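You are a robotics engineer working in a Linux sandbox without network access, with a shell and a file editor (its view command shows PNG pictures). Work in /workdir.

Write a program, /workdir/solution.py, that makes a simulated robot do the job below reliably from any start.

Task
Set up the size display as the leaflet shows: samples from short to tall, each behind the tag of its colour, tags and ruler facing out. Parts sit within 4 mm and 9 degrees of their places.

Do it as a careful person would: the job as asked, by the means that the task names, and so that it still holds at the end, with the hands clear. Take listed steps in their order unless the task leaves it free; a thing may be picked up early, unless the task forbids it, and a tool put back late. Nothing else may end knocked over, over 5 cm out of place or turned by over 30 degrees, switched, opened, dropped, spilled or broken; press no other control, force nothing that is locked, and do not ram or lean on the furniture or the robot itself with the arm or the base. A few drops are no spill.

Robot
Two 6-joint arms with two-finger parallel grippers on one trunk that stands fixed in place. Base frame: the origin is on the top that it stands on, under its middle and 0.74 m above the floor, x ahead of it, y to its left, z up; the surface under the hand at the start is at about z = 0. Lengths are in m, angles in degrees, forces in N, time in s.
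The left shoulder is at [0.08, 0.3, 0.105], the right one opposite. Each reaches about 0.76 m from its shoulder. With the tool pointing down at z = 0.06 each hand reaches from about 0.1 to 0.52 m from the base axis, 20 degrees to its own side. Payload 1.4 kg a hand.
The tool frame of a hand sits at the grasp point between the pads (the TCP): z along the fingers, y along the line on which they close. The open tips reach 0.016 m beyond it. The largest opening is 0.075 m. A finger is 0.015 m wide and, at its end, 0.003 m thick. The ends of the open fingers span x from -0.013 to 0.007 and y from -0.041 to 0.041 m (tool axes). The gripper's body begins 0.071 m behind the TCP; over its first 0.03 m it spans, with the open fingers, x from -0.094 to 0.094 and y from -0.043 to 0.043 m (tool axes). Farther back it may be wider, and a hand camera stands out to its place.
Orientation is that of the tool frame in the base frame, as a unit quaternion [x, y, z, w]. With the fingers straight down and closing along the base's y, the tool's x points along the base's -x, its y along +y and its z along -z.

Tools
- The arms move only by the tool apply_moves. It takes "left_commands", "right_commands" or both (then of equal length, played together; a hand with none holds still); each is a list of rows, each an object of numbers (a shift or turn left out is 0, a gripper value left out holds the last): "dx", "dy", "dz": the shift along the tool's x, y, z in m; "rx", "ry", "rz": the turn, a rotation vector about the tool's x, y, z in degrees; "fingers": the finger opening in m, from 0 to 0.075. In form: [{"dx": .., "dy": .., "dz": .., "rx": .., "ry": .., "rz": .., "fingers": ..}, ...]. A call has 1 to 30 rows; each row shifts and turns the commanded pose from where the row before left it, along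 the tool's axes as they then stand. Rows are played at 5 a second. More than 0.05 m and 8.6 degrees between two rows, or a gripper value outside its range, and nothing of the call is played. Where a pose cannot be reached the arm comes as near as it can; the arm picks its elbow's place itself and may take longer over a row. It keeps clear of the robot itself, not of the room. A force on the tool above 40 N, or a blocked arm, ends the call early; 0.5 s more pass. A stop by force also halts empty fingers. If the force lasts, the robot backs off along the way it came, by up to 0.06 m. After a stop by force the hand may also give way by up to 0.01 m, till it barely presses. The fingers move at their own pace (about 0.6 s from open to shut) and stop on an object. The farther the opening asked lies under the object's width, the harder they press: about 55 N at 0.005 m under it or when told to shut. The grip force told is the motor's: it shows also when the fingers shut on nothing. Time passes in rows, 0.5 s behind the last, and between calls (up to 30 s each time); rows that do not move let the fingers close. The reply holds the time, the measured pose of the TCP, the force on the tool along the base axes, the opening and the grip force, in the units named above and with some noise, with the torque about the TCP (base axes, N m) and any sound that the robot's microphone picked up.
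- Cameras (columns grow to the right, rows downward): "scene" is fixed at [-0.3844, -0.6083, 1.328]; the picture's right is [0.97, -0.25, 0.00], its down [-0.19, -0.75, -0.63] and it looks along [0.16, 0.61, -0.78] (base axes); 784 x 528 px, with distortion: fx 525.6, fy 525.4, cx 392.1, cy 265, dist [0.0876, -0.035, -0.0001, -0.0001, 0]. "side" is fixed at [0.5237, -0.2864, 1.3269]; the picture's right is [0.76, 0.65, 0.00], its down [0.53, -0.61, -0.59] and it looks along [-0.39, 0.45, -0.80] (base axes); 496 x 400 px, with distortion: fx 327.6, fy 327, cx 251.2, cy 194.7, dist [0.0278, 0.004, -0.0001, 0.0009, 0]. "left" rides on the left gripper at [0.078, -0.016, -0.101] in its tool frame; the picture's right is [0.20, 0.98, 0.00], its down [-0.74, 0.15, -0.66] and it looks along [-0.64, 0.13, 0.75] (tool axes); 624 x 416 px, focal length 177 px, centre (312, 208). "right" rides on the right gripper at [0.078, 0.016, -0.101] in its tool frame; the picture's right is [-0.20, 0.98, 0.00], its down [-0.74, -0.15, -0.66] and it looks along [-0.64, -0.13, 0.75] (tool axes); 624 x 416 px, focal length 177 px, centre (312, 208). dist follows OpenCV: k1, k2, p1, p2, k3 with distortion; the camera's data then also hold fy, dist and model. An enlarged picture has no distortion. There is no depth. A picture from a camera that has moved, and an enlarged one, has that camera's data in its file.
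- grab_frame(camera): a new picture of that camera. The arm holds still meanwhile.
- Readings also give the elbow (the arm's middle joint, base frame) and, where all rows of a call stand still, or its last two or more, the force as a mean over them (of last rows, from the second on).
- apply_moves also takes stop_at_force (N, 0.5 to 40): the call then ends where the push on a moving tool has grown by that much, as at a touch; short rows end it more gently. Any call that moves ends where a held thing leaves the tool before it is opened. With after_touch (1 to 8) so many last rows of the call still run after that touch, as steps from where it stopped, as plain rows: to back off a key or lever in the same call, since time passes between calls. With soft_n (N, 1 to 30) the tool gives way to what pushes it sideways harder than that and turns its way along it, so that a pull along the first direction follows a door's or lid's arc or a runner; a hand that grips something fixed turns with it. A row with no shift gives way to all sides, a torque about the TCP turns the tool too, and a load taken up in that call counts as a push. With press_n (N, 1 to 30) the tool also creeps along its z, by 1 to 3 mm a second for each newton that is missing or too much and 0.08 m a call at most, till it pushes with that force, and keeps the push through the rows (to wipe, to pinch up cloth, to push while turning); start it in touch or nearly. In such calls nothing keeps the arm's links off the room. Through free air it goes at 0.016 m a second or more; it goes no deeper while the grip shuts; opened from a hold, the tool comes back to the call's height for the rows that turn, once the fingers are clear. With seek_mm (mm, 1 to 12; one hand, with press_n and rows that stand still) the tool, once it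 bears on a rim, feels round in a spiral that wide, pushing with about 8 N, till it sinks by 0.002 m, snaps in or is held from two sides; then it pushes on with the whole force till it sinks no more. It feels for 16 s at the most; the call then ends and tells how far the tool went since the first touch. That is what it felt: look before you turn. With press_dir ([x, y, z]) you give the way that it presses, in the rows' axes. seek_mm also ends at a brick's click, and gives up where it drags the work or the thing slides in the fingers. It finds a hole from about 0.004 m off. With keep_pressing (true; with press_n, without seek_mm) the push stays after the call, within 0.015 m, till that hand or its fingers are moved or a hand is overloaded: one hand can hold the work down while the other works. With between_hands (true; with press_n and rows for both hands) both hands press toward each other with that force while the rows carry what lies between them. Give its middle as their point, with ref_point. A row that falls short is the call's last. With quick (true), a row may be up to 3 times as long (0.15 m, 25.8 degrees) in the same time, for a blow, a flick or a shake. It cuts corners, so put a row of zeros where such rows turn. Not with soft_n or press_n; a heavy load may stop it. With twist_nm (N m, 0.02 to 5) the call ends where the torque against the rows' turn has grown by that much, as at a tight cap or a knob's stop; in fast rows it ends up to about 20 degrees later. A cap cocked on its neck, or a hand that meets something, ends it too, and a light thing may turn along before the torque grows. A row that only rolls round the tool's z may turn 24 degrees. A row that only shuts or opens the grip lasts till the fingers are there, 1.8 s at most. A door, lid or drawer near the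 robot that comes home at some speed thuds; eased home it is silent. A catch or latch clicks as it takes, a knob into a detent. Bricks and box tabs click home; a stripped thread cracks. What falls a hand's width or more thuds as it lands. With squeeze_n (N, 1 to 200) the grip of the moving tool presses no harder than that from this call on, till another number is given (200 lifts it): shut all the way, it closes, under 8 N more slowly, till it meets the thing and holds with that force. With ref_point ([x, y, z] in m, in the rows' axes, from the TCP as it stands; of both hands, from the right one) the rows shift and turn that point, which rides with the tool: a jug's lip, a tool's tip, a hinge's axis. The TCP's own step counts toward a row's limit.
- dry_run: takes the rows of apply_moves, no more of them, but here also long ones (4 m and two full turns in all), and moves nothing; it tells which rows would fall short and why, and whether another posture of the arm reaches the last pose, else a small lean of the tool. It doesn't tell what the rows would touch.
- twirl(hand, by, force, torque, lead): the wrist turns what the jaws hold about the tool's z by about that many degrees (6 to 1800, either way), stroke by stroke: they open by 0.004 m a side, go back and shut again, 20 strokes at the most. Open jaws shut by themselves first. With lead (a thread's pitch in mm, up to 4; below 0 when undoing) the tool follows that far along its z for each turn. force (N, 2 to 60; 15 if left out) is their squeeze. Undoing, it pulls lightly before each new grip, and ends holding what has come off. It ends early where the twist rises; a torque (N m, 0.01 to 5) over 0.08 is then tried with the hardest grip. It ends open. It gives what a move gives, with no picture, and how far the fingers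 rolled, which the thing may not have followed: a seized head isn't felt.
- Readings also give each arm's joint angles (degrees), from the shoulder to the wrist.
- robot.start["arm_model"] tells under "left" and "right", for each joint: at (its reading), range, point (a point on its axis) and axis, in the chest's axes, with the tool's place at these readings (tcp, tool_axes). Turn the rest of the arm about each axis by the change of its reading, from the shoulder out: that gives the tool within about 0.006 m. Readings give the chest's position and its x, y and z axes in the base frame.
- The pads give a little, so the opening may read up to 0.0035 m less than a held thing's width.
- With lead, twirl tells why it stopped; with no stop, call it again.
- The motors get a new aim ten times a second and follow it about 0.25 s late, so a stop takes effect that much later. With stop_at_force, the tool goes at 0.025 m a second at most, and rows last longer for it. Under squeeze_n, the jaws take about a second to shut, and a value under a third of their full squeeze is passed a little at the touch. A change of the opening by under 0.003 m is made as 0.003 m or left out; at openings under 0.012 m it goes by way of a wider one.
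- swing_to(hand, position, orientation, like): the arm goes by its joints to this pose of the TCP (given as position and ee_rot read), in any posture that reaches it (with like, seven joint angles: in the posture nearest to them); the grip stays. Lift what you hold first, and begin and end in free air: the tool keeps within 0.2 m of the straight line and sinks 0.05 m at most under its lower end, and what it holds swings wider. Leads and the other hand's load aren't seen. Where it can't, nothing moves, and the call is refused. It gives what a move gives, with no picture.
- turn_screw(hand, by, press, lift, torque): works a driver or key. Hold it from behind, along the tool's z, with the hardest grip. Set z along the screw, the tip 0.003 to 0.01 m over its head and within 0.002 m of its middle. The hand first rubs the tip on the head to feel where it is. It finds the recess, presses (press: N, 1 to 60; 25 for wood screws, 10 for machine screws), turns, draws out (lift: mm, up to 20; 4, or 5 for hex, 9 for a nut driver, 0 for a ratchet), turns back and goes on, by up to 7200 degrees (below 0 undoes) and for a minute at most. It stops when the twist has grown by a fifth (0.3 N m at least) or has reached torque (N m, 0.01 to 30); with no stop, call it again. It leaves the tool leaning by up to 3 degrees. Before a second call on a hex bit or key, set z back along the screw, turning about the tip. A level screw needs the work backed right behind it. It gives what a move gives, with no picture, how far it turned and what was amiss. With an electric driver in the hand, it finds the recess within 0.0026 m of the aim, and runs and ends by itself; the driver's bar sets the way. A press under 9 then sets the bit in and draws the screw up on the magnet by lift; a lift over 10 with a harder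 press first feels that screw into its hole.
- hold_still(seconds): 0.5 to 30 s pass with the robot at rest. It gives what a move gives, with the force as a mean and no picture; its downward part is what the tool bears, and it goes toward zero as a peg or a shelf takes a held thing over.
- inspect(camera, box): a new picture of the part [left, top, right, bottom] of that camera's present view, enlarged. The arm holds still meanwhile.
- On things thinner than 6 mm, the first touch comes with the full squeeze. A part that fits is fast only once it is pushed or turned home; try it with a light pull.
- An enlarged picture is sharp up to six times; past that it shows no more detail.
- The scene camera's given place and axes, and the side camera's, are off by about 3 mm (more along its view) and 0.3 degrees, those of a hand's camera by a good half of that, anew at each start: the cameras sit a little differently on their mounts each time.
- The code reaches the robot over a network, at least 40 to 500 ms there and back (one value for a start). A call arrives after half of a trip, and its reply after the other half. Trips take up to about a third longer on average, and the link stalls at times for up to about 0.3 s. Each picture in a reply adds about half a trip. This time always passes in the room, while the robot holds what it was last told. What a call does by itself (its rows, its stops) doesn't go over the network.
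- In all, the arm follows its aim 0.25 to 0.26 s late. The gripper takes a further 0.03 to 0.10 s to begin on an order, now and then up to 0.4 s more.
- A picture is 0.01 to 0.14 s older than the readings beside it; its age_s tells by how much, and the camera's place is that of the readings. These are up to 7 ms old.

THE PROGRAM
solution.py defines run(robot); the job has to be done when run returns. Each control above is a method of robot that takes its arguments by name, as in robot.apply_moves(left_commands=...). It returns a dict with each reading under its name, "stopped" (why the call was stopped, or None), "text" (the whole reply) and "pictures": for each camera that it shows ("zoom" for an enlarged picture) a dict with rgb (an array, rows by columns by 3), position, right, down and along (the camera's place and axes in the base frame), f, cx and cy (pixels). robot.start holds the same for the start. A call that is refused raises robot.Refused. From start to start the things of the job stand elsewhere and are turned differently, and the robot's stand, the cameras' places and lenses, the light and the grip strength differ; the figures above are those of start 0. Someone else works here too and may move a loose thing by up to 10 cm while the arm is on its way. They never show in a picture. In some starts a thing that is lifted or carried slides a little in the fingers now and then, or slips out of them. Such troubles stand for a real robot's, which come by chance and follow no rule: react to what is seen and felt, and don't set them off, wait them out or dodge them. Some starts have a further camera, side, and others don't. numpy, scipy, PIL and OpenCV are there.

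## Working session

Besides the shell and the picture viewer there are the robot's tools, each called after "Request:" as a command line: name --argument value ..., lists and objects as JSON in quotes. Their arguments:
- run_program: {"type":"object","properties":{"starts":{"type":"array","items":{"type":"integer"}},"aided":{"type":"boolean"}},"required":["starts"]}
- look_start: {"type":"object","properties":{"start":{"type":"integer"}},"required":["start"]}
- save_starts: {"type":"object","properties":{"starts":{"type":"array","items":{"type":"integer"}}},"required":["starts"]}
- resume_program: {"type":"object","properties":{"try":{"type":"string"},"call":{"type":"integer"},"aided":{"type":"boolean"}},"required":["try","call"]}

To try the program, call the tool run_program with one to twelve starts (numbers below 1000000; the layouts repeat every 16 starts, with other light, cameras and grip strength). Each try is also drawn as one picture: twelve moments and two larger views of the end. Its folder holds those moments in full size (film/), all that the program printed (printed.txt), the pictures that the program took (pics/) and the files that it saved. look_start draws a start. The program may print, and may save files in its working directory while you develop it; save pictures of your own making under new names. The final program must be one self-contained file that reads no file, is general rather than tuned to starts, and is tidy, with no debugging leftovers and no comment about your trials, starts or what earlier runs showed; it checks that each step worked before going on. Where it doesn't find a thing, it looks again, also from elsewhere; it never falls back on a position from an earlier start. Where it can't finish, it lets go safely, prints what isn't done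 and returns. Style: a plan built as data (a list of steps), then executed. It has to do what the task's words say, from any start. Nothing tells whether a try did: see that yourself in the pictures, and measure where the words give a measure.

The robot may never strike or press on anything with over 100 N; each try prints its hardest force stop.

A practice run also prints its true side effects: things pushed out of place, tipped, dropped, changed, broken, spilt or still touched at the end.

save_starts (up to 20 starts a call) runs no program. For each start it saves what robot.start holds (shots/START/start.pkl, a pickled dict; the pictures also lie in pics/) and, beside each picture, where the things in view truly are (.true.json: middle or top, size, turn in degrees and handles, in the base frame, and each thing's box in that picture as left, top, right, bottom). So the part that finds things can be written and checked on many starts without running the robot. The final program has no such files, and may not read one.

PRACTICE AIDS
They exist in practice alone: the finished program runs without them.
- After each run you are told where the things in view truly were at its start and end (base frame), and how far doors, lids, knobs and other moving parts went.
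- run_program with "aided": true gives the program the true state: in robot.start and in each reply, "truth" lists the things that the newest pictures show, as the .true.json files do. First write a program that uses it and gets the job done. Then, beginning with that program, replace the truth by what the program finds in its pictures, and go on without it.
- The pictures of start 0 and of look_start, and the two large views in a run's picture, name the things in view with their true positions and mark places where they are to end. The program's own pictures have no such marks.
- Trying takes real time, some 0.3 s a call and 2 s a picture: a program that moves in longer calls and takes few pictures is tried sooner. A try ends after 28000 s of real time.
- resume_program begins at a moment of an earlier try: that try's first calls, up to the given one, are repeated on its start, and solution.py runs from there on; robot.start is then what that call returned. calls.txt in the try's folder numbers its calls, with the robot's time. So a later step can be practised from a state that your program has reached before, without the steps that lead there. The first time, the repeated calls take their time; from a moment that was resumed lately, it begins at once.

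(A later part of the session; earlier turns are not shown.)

View /workdir/tmp/a.png

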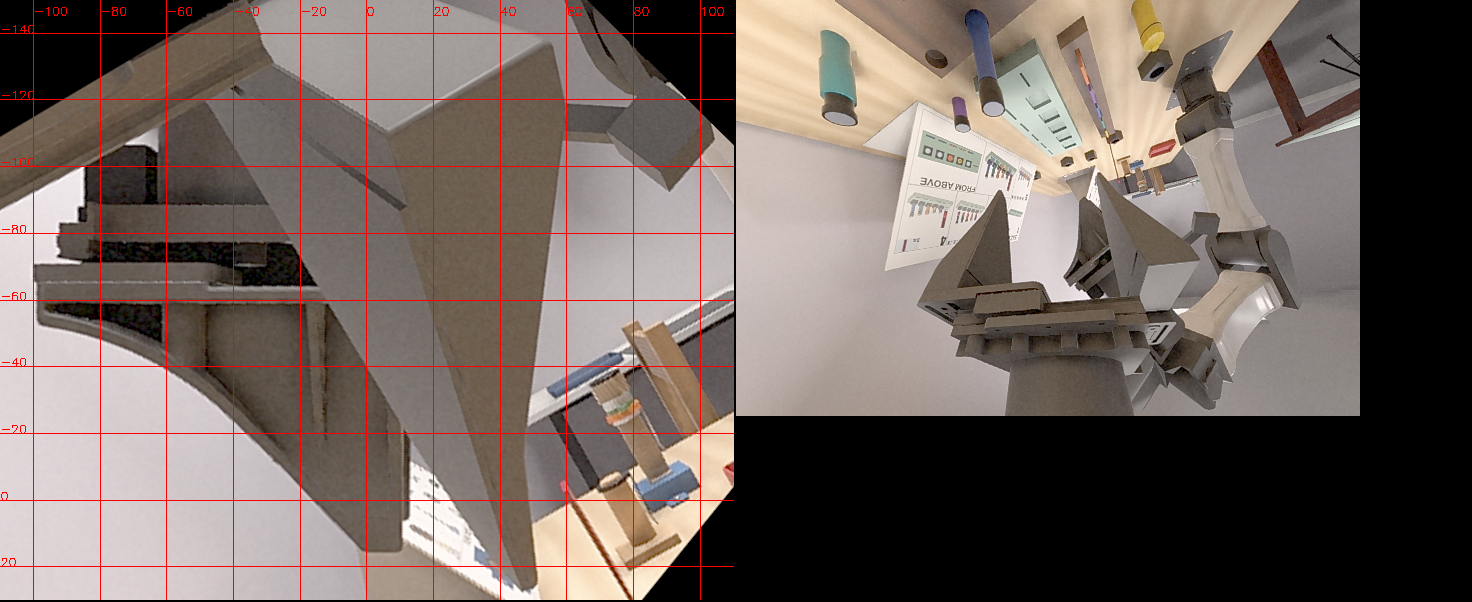

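```bash
cd /workdir && ls && cat exp/kin0.py && cat exp/common.py
```

```text
exp
mont.py
pics
runs
shots
solution.py
start0
tmp
import numpy as np, pickle
from scipy.spatial.transform import Rotation as Ro
np.set_printoptions(precision=4,suppress=True,linewidth=170)
BASE={'left':np.array([0.06,0.3,0.105]),'right':np.array([0.06,-0.3,0.105])}
R0=np.diag([-1.,1,-1])
def rx(a): c,s=np.cos(a),np.sin(a); return np.array([[1,0,0],[0,c,-s],[0,s,c]])
def ry(a): c,s=np.cos(a),np.sin(a); return np.array([[c,0,s],[0,1,0],[-s,0,c]])
def rz(a): c,s=np.cos(a),np.sin(a); return np.array([[c,-s,0],[s,c,0],[0,0,1]])
def T_(R,p):
    T=np.eye(4);T[:3,:3]=R;T[:3,3]=p;return T
def fk(hand,q):
    R=rz(q[0]);p=BASE[hand]+R@[0.02,0,0]
    R=R@ry(q[1]);p=p+R@[0,0,0.264]
    R=R@ry(q[2]-np.pi/2);p=p+R@[0.245,0,0.06]
    R=R@ry(q[3]-np.pi/2);p=p+R@[0,0,-0.074]
    R=R@rx(q[4])@rz(q[5])@R0
    return T_(R,p+R@[0.044,0,0.1663])
def ik(hand,T):
    R=T[:3,:3];W=T[:3,3]-R@[0.044,0,0.1663]-BASE[hand]
    a=np.arctan2(W[1],W[0]);M=rz(-a)@R@R0
    s=np.arcsin(-M[1,2]);ph=np.arctan2(M[0,2],M[2,2]);ro=np.arctan2(M[1,0],M[1,1])
    r=np.hypot(W[0],W[1])-0.02+0.074*np.sin(ph);z=W[2]+0.074*np.cos(ph)
    L1,L2=0.264,np.hypot(.245,.06);d=np.hypot(r,z)
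    c=(d*d-L1*L1-L2*L2)/(2*L1*L2)
    if abs(c)>1: return None
    e=np.arccos(c);sh=np.arctan2(r,z)-np.arctan2(L2*np.sin(e),L1+L2*np.cos(e))
    el=e+np.arctan2(.06,.245)
    return np.array([a,sh,el,ph-sh-el+np.pi,s,ro])
def from_reading(hand,j):
    j=np.radians(j);s=1 if hand=='left' else -1
    return np.array([-s*j[0],j[1],j[3],j[4],s*(j[5]-np.pi/2),s*j[6]])
def to_reading(hand,q):
    s=1 if hand=='left' else -1;d=np.degrees(q)
    return [-s*d[0],d[1],0.,d[2],d[3],90+s*d[4],s*d[5]]
def pose(r,hand): return T_(Ro.from_quat(r[hand+'_ee_rot']).as_matrix(),r[hand+'_position'])
def down(p,yaw=0,tilt=0,side=0):
    return T_(rz(np.radians(yaw))@ry(-np.radians(tilt))@rx(np.radians(side))@R0,np.array(p,float))
def row(A,B):
    D=np.linalg.inv(A)@B;v=np.degrees(Ro.from_matrix(D[:3,:3]).as_rotvec())
    return dict(zip(('dx','dy','dz','rx','ry','rz'),map(float,[*D[:3,3],*v])))
def jrows(hand,qa,qb,ds=0.025,da=6):
    n=1
    while True:
        Ts=[fk(hand,qa+(qb-qa)*k/n) for k in range(n+1)]
        rows=[row(a,b) for a,b in zip(Ts,Ts[1:])]
        if all(np.linalg.norm([r['dx'],r['dy'],r['dz']])<ds and np.linalg.norm([r['rx'],r['ry'],r['rz']])<da for r in rows): return rows
        n+=1
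LO=np.radians([-170,-86,4,-86,-86,-116]);HI=np.radians([146,116,173,86,86,116])
class X:
    def __init__(s,robot):
        s.r=robot;s.last=robot.start;s.log=[]
        s.cmd={h:from_reading(h,robot.start['arm_model'][h]['at']) for h in ('left','right')}
    def go(s,h,T,fingers=None,**k):
        q=ik(h,T) if T.shape==(4,4) else T
        if q is None or (q<LO).any() or (q>HI).any(): print('unreach',T[:3,3],q); return None
        rows=jrows(h,s.cmd[h],q);s.cmd[h]=q
        if fingers is not None: rows[0]['fingers']=fingers
        for i in range(0,len(rows),30):
            r=s.r.apply_moves(**{h+'_commands':rows[i:i+30]},**k)
            if r['stopped'] or 'reach' in r['text']: print('!!',r['stopped'],r['text'][:300])
        s.last=r;return r
    def pic(s,cam,box=None,tag=None):
        r=s.r.grab_frame(camera=cam) if box is None else s.r.inspect(camera=cam,box=[int(b) for b in box])
        p=list(r['pictures'].values())[0]
        s.log.append(dict(cam=cam,box=box,tag=tag,pic=p,read={k:v for k,v in s.last.items() if k not in('pictures',)},cmd=dict(s.cmd)));return p
    def save(s): pickle.dump(s.log,open('log.pkl','wb'))
def proj(p,X):
    d=np.asarray(X)-p['position'];z=d@p['along']
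    return np.stack([d@p['right']/z*p['f']+p['cx'],d@p['down']/z*p['f']+p['cy']],-1)
def spheres(h,q):
    T=fk(h,q);S=[(0,s*.04,.008,.008) for s in(-1,1)]+[(-.01,s*.046,-.02,.016) for s in(-1,1)]+[(-.02,s*.05,-.05,.024) for s in(-1,1)]
    S+=[(x,y,-.085,.022) for x in(-.012,-.044,-.076) for y in(-.048,-.016,.016,.048)]+[(.078,0,-.101,.035),(.03,0,-.115,.025),(-.044,0,-.13,.035),(-.044,0,-.17,.04)]
    S=np.array(S);P=S[:,:3]@T[:3,:3].T+T[:3,3];W=T[:3,3]-T[:3,:3]@[.044,0,.1663];f=rz(q[0])@ry(q[1]+q[2]+q[3]-np.pi)@[1,0,0]
    return np.vstack([P,W+.07*f]),np.r_[S[:,3],.04]
def clear(h,q,truth):
    P,r=spheres(h,q);d=(P[:,2]-r-.03).min()
    for t in truth:
        c=t['centre']
        if t['name']=='display board':
            d=min(d,(((c[0]+.13-P[:,0])*.82+P[:,2]*.57)-r).min());continue
        d=min(d,(np.hypot(np.maximum(np.hypot(P[:,0]-c[0],P[:,1]-c[1])-.02,0),np.maximum(P[:,2]-t['foot_top_z'][1],0))-r).min())
    return d
```

```bash
cd /workdir && cat exp/cal.py && cat exp/cal2.py && cat mont.py && ls runs shots/0 shots/0/pics
```

```text
from bfit import *
import glob
g=np.array([-.085,.053,.020,.03715,-.040,.0371,.0049,-.135,.020,.0289,.0036])
P,D,kind=board_pts(g)
def fit(p,T0):
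    im=cv2.GaussianBlur(p['rgb'].astype(np.float32),(0,0),1)
    m=((im[...,1]>im[...,0]*1.03+2)&(im[...,1]>im[...,2]*1.03)).astype(np.float32)
    T=T0;best=None
    c=T0[:3,3];A=T_(np.eye(3),[0,0,.13])
    p['fl']=p['rgb'].astype(np.float32)
    for Lp in (30,20,14,10,7,5,4,3,2,2):
        e,n,ok=edges(p,T,P,D,Lp,kind)
        if Lp>12: ok&=kind==0
        uv=pj(p,T,P);ok&=~((uv[:,1]>170)&(abs(uv[:,0]-300)<160))&((P@T[2,:3]+T[2,3])>.02)
        w=np.where(kind==0,.5,1)
        r=least_squares(lambda v:np.r_[(((pj(p,A@ex(v)@np.linalg.inv(A)@T,P)-e)*n).sum(1)*w)[ok],lg(np.linalg.inv(A)@A@ex(v)@np.linalg.inv(A)@T@np.linalg.inv(T0)@A)*Lp/6*np.array([100]*3+[20]*3)],np.zeros(6),loss='cauchy',f_scale=Lp/6,x_scale=1e-3)
        T=A@ex(r.x)@np.linalg.inv(A)@T
    return T,np.median(abs(r.fun)),(abs(r.fun)<.4).sum()
if __name__=='__main__':
  for d in sys.argv[1:]:
    L=pickle.load(open(d+'/log.pkl','rb'));b=[t for t in pickle.load(open(d+'/truth.pkl','rb')) if t['name']=='display board'][0]
    B=T_(rz(np.radians(b['yaw'])),[*b['centre'][:2],0]);out=[]
    for l in L:
        if l['tag']=='side': continue
        h=l['cam'];Cr=camT(l['pic']);T,med,n=fit(l['pic'],np.linalg.inv(Cr)@B)
        Tr=pose(l['read'],h);Tt=B@np.linalg.inv(T)@np.linalg.inv(Cr)@Tr;e=lg(np.linalg.inv(Tr)@Tt)
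        q=from_reading(h,l['read'][h+'_joint angles'])
        out.append(dict(h=h,tag=l['tag'],T=T,Cr=Cr,Tr=Tr,q=q,cmd=l['cmd'][h],med=med,n=n,B=B))
        if d==sys.argv[1]: print(h[0],l['tag'],'%.2f %3d'%(med,n),(e[:3]*1000).round(1),np.degrees(e[3:]).round(2),np.degrees(q).round(),np.degrees(q-l['cmd'][h]).round(1))
    pickle.dump(out,open(d+'/fit.pkl','wb'))
from bfit import *
from cal import fit
def tau(h,q):
    # gravity torque features: horizontal lever arms
    R=ry(q[1]);p1=R@[0,0,.264];R=R@ry(q[2]-np.pi/2);p2=R@[.245,0,.06];R=R@ry(q[3]-np.pi/2);p3=R@[0,0,-.074];R2=R@rx(q[4]);p4=R2@[0,0,-.08]
    t3=.5*p3[0]+.7*(p3[0]+p4[0])*1;t2=t3+(1.2+.5)*p2[0];t1=t2+(1.2+1.0+.7)*p1[0]
    t4=.7*(R.T@np.cross(p4,[0,0,-1]))[0]
    return 9.81*np.array([0,t1,t2,t3,t4,0])
def model(x,o,terms):
    q=o['q']+x[6:12]
    if 'sag' in terms: q=q+x[18:24]*tau(o['h'],o['q'])
    if 'gain' in terms: q=q+x[24:30]*(o['q']-[0,0,1.6,1,0,0])
    if 'hys' in terms: q=q+x[30:36]*np.clip((o['q']-o['cmd'])/.008,-1,1)
    T=fk(o['h'],q)@np.linalg.inv(fk(o['h'],o['q']))@o['Tr']
    if 'tool' in terms: T=T@ex(x[12:18])
    if 'base' in terms: A=T_(np.eye(3),BASE[o['h']]);T=A@ex(x[36:42])@np.linalg.inv(A)@T
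    return T
def solve(O,terms):
    def res(x,reg=1):
        B=O[0]['B']@ex(x[:6]*[1,1,0,0,0,1]);R=[]
        for o in O:
            e=lg(np.linalg.inv(model(x,o,terms))@B@np.linalg.inv(o['T'])@np.linalg.inv(o['Cr'])@o['Tr']);R.append(e*[1000,1000,1000,180,180,180])
        return np.r_[np.ravel(R),x[:6]*[3e3,3e3,1,1,1,200],x[6:]*3] if reg else np.array(R)
    r=least_squares(res,np.zeros(42),loss='soft_l1',x_scale=1e-2);return r.x,res(r.x,0)/[1,1,1,np.pi,np.pi,np.pi]
if __name__=='__main__':
 for d in sys.argv[1:]:
  F=pickle.load(open(d+'/fit.pkl','rb'));L=[l for l in pickle.load(open(d+'/log.pkl','rb')) if l['tag']!='side']
  for h in ('left','right'):
    O=[o for o in F if o['h']==h and (o['med']<.1 and o['n']>180 or o['n']>210)]
    if len(O)<2: continue
    x,R=solve(O,('tool',))
    for o,l in zip(F,L):
        if o['h']==h:
            C=model(x,o,('tool',))@np.linalg.inv(o['Tr'])@o['Cr'];o['T'],o['med'],o['n']=fit(l['pic'],np.linalg.inv(C)@o['B'])
    O=[o for o in F if o['h']==h and o['med']<.2 and o['n']>170]
    print(d,h,len(O))
    for terms in [(),('tool',),('sag',),('tool','sag'),('tool','sag','hys'),('tool','sag','gain'),('tool','sag','base'),('tool','sag','gain','hys','base')]:
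        x,R=solve(O,terms);print('  ',terms,np.sqrt((R**2).mean(0)).round(2),'off',np.degrees(x[6:12]).round(2),'tool',(x[12:15]*1000).round(1),np.degrees(x[15:18]).round(2))
        if len(terms)>4: print('     sag',np.degrees(x[18:24]).round(2),'gain',x[24:30].round(3),'hys',np.degrees(x[30:36]).round(2),'base',(x[36:39]*1000).round(1),np.degrees(x[39:42]).round(2))
  pickle.dump(F,open(d+'/fit2.pkl','wb'))
import sys,cv2,numpy as np
def mont(ims,cols,out,scale=1.0,rgb=True):
    H=max(i.shape[0] for i in ims);W=max(i.shape[1] for i in ims)
    ims=[cv2.copyMakeBorder(i,0,H-i.shape[0]+2,0,W-i.shape[1]+2,0) for i in ims]
    while len(ims)%cols: ims.append(ims[0]*0)
    m=np.vstack([np.hstack(ims[i:i+cols]) for i in range(0,len(ims),cols)])
    if scale!=1: m=cv2.resize(m,None,fx=scale,fy=scale,interpolation=cv2.INTER_AREA if scale<1 else cv2.INTER_CUBIC)
    cv2.imwrite(out,m[...,::-1] if rgb else m)
if __name__=='__main__':
    mont([cv2.imread(f) for f in sys.argv[4:]],int(sys.argv[2]),sys.argv[1],float(sys.argv[3]),False)
runs:
002_start1
003_start0
004_start1
005_start1
006_start0
006_start12
006_start17
006_start18
006_start5
007_start1
008_start12

shots/0:
pics
start.pkl

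shots/0/pics:
000_left.json
000_left.png
000_left.true.json
000_right.json
000_right.png
000_right.true.json
000_scene.json
000_scene.png
000_scene.true.json
000_side.json
000_side.png
000_side.true.json
```

```bash
cd /workdir && cat exp/bfit.py && ls runs/005_start1 runs/005_start1/pics runs/007_start1/pics && cat shots/0/pics/000_scene.true.json | head -c 1500
```

```text
import sys; sys.path.insert(0,'/workdir/exp'); sys.path.insert(0,'/workdir')
from kin0 import *
import cv2
from scipy.optimize import least_squares
from scipy.ndimage import map_coordinates, gaussian_filter
def camT(p): 
    R=np.array([p['right'],p['down'],p['along']]).T;U,_,V=np.linalg.svd(R);return T_(U@V,p['position'])
def pj(p,T,X):
    Y=X@T[:3,:3].T+T[:3,3];return Y[:,:2]/Y[:,2:]*p['f']+[p['cx'],p['cy']]
def ex(v): return T_(Ro.from_rotvec(v[3:]).as_matrix(),v[:3])
def lg(T): return np.r_[T[:3,3],Ro.from_matrix(T[:3,:3]).as_rotvec()]
def rect(cx,cy,w,h,z,n=6,m=None):
    P=[];D=[]
    c=np.array([[-w,-h],[w,-h],[w,h],[-w,h]])/2+[cx,cy]
    for k in range(4):
        a,b=c[k],c[(k+1)%4];nn=n if (k%2==0 or m is None) else m
        for t in np.linspace(.15,.85,nn) if nn>1 else [.5]:
            P.append([*(a+(b-a)*t),z]);D.append([*((b-a)/np.linalg.norm(b-a)),0])
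    return np.array(P),np.array(D)
def board_pts(g):
    x0,pitch,py,ps,sy,sl,sw,rxx,ryy,rl,rw=g[:11]
    parts=[rect(0,0,.32,.11,.028,40,14)]
    parts+=[rect(x0+k*pitch,py,ps,ps,.028) for k in range(5)]+[rect(x0+k*pitch,sy,sl,sw,.028,6,1) for k in range(5)]+[rect(rxx,ryy,rl,rw,.028,6,1)]
    kind=np.concatenate([np.full(len(p[0]),i) for i,p in enumerate(parts)])
    return np.vstack([p[0] for p in parts]),np.vstack([p[1] for p in parts]),kind
def edges(p,T,P,D,L,kind):
    uv=pj(p,T,P);t=pj(p,T,P+D*1e-4)-uv;t/=np.linalg.norm(t,axis=1)[:,None];n=np.c_[t[:,1],-t[:,0]]
    out=pj(p,T,P+np.c_[D[:,1],-D[:,0],0*D[:,0]]*1e-4)-uv;n*=np.sign((n*out).sum(1))[:,None]
    s=np.arange(-L-2,L+2.01,.25);im=p.setdefault('fl',p['rgb'].astype(np.float32))
    prof=0
    for o in (-1.5,0,1.5):
        xy=(uv[:,None]+n[:,None]*s[None,:,None]+t[:,None]*o-0.5*OFF).astype(np.float32)
        prof=prof+cv2.remap(im,xy[...,0],xy[...,1],cv2.INTER_LINEAR)/3
    from scipy.ndimage import gaussian_filter1d
    g=gaussian_filter1d(prof,2.5,axis=1,order=1)*4
    mag=np.where(kind[:,None]==0,np.maximum(g[...,0]-g[...,1],0)*2,np.maximum(g.mean(-1),0))
    sc=mag*np.exp(-.5*(s/L)**2);sc[:,:8]=0;sc[:,-8:]=0
    pk=(mag>=np.roll(mag,1,1))&(mag>=np.roll(mag,-1,1));k=(sc*pk).argmax(1);i=np.arange(len(k));k=np.clip(k,1,len(s)-2)
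    a,b,c=mag[i,k-1],mag[i,k],mag[i,k+1];d=s[k]+.25*.5*(a-c)/np.minimum(a-2*b+c,-1e-6)
    H,W=im.shape[:2];ok=(b>4)&(uv[:,0]>L+3)&(uv[:,1]>L+3)&(uv[:,0]<W-L-3)&(uv[:,1]<H-L-3)&(k>8)
    return uv+n*d[:,None],n,ok
OFF=1
runs/005_start1:
calls.txt
film
film.png
log.pkl
pics
printed.txt
solution.py

runs/005_start1/pics:
000_left.json
000_left.png
000_right.json
000_right.png
000_scene.json
000_scene.png
000_side.json
000_side.png
002_left.json
002_left.png
003_zoom.json
003_zoom.png
005_left.json
005_left.png
006_zoom.json
006_zoom.png
009_left.json
009_left.png
010_zoom.json
010_zoom.png
012_left.json
012_left.png
013_zoom.json
013_zoom.png
016_left.json
016_left.png
017_zoom.json
017_zoom.png
021_zoom.json
021_zoom.png
022_zoom.json
022_zoom.png
023_left.json
023_left.png
026_zoom.json
026_zoom.png
027_zoom.json
027_zoom.png
028_left.json
028_left.png
033_zoom.json
033_zoom.png
034_zoom.json
034_zoom.png
035_left.json
035_left.png
036_zoom.json
036_zoom.png
042_left.json
042_left.png
044_left.json
044_left.png
047_left.json
047_left.png
049_left.json
049_left.png
052_left.json
052_left.png
054_left.json
054_left.png
057_left.json
057_left.png

runs/007_start1/pics:
000_left.json
000_left.png
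000_right.json
000_right.png
000_scene.json
000_scene.png
000_side.json
000_side.png
003_left.json
003_left.png
004_zoom.json
004_zoom.png
006_zoom.json
006_zoom.png
007_zoom.json
007_zoom.png
008_zoom.json
008_zoom.png
009_zoom.json
009_zoom.png
010_zoom.json
010_zoom.png
014_left.json
014_left.png
015_zoom.json
015_zoom.png
016_zoom.json
016_zoom.png
017_zoom.json
017_zoom.png
021_left.json
021_left.png
022_zoom.json
022_zoom.png
025_left.json
025_left.png
026_zoom.json
026_zoom.png
027_zoom.json
027_zoom.png
{"time_s": 0.0, "things": [{"name": "display board", "centre": [0.307, 0.172, 0.014], "size": [0.32, 0.11, 0.028], "yaw": -88.0, "tilt": 0, "foot_top_z": [0.0, 0.028], "box": [511, 254, 596, 351]}, {"name": "short ruler", "centre": [0.207, 0.309, 0.087], "size": [0.028, 0.003, 0.165], "yaw": -90.0, "tilt": 1, "foot_top_z": [0.004, 0.169], "box": [500, 235, 514, 273]}, {"name": "plinth", "centre": [0.12, 0.539, 0.014], "size": [0.036, 0.036, 0.028], "yaw": -10.0, "tilt": 0, "foot_top_z": [0.0, 0.028], "box": [446, 223, 455, 232]}, {"name": "key light", "centre": [0.228, -0.188, 0.027], "size": [0.026, 0.026, 0.054], "yaw": 173.0, "tilt": 0, "foot_top_z": [0.0, 0.054], "box": [577, 405, 593, 423]}, {"name": "size tag", "centre": [0.207, 0.1, 0.032], "size": [0.036, 0.004, 0.04], "yaw": -90.0, "tilt": 0, "foot_top_z": [0.012, 0.052], "box": [527, 313, 535, 329]}, {"name": "plinth", "centre": [0.123, 0.42, 0.014], "size": [0.036, 0.036, 0.028], "yaw": 108.0, "tilt": 0, "foot_top_z": [0.0, 0.028]}, {"name": "pill capsule", "centre": [0.407, 0.087, 0.034], "size": [0.024, 0.024, 0.068], "yaw": 175.0, "tilt": 0, "foot_top_z": [0.0, 0.068], "box": [590, 303, 604, 321]}, {"name": "size tag", "centre": [0.206, 0.259, 0.032], "size": [0.036, 0.004, 0.04], "yaw": -90.0, "tilt":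 0, "foot_top_z": [0.012, 0.052], "box": [506, 271, 513, 287]}, {"name": "plinth", "centre": [0.382, 0.455, 0.014], "size": [0.036, 0.036, 0.028], "yaw": 6.0, "tilt": 0, "foot_top_z": [0.0, 0.028], "box": [528, 223
```

View /workdir/start0/pics/000_scene.png

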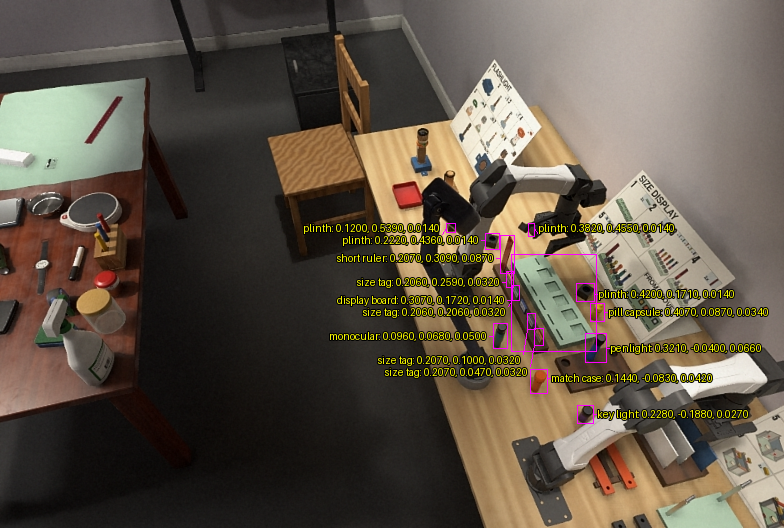

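```bash
cd /workdir && P=runs/005_start1/pics && python3 mont.py tmp/a.png 3 0.9 $P/042_left.png $P/044_left.png $P/047_left.png $P/049_left.png $P/052_left.png $P/054_left.png && P=runs/007_start1/pics && python3 mont.py tmp/b.png 4 0.7 $P/003_left.png $P/004_zoom.png $P/006_zoom.png $P/007_zoom.png $P/008_zoom.png $P/009_zoom.png $P/010_zoom.png $P/014_left.png $P/015_zoom.png $P/016_zoom.png $P/017_zoom.png $P/021_left.png $P/022_zoom.png $P/025_left.png $P/026_zoom.png $P/027_zoom.png
```

```text
(no output)
```

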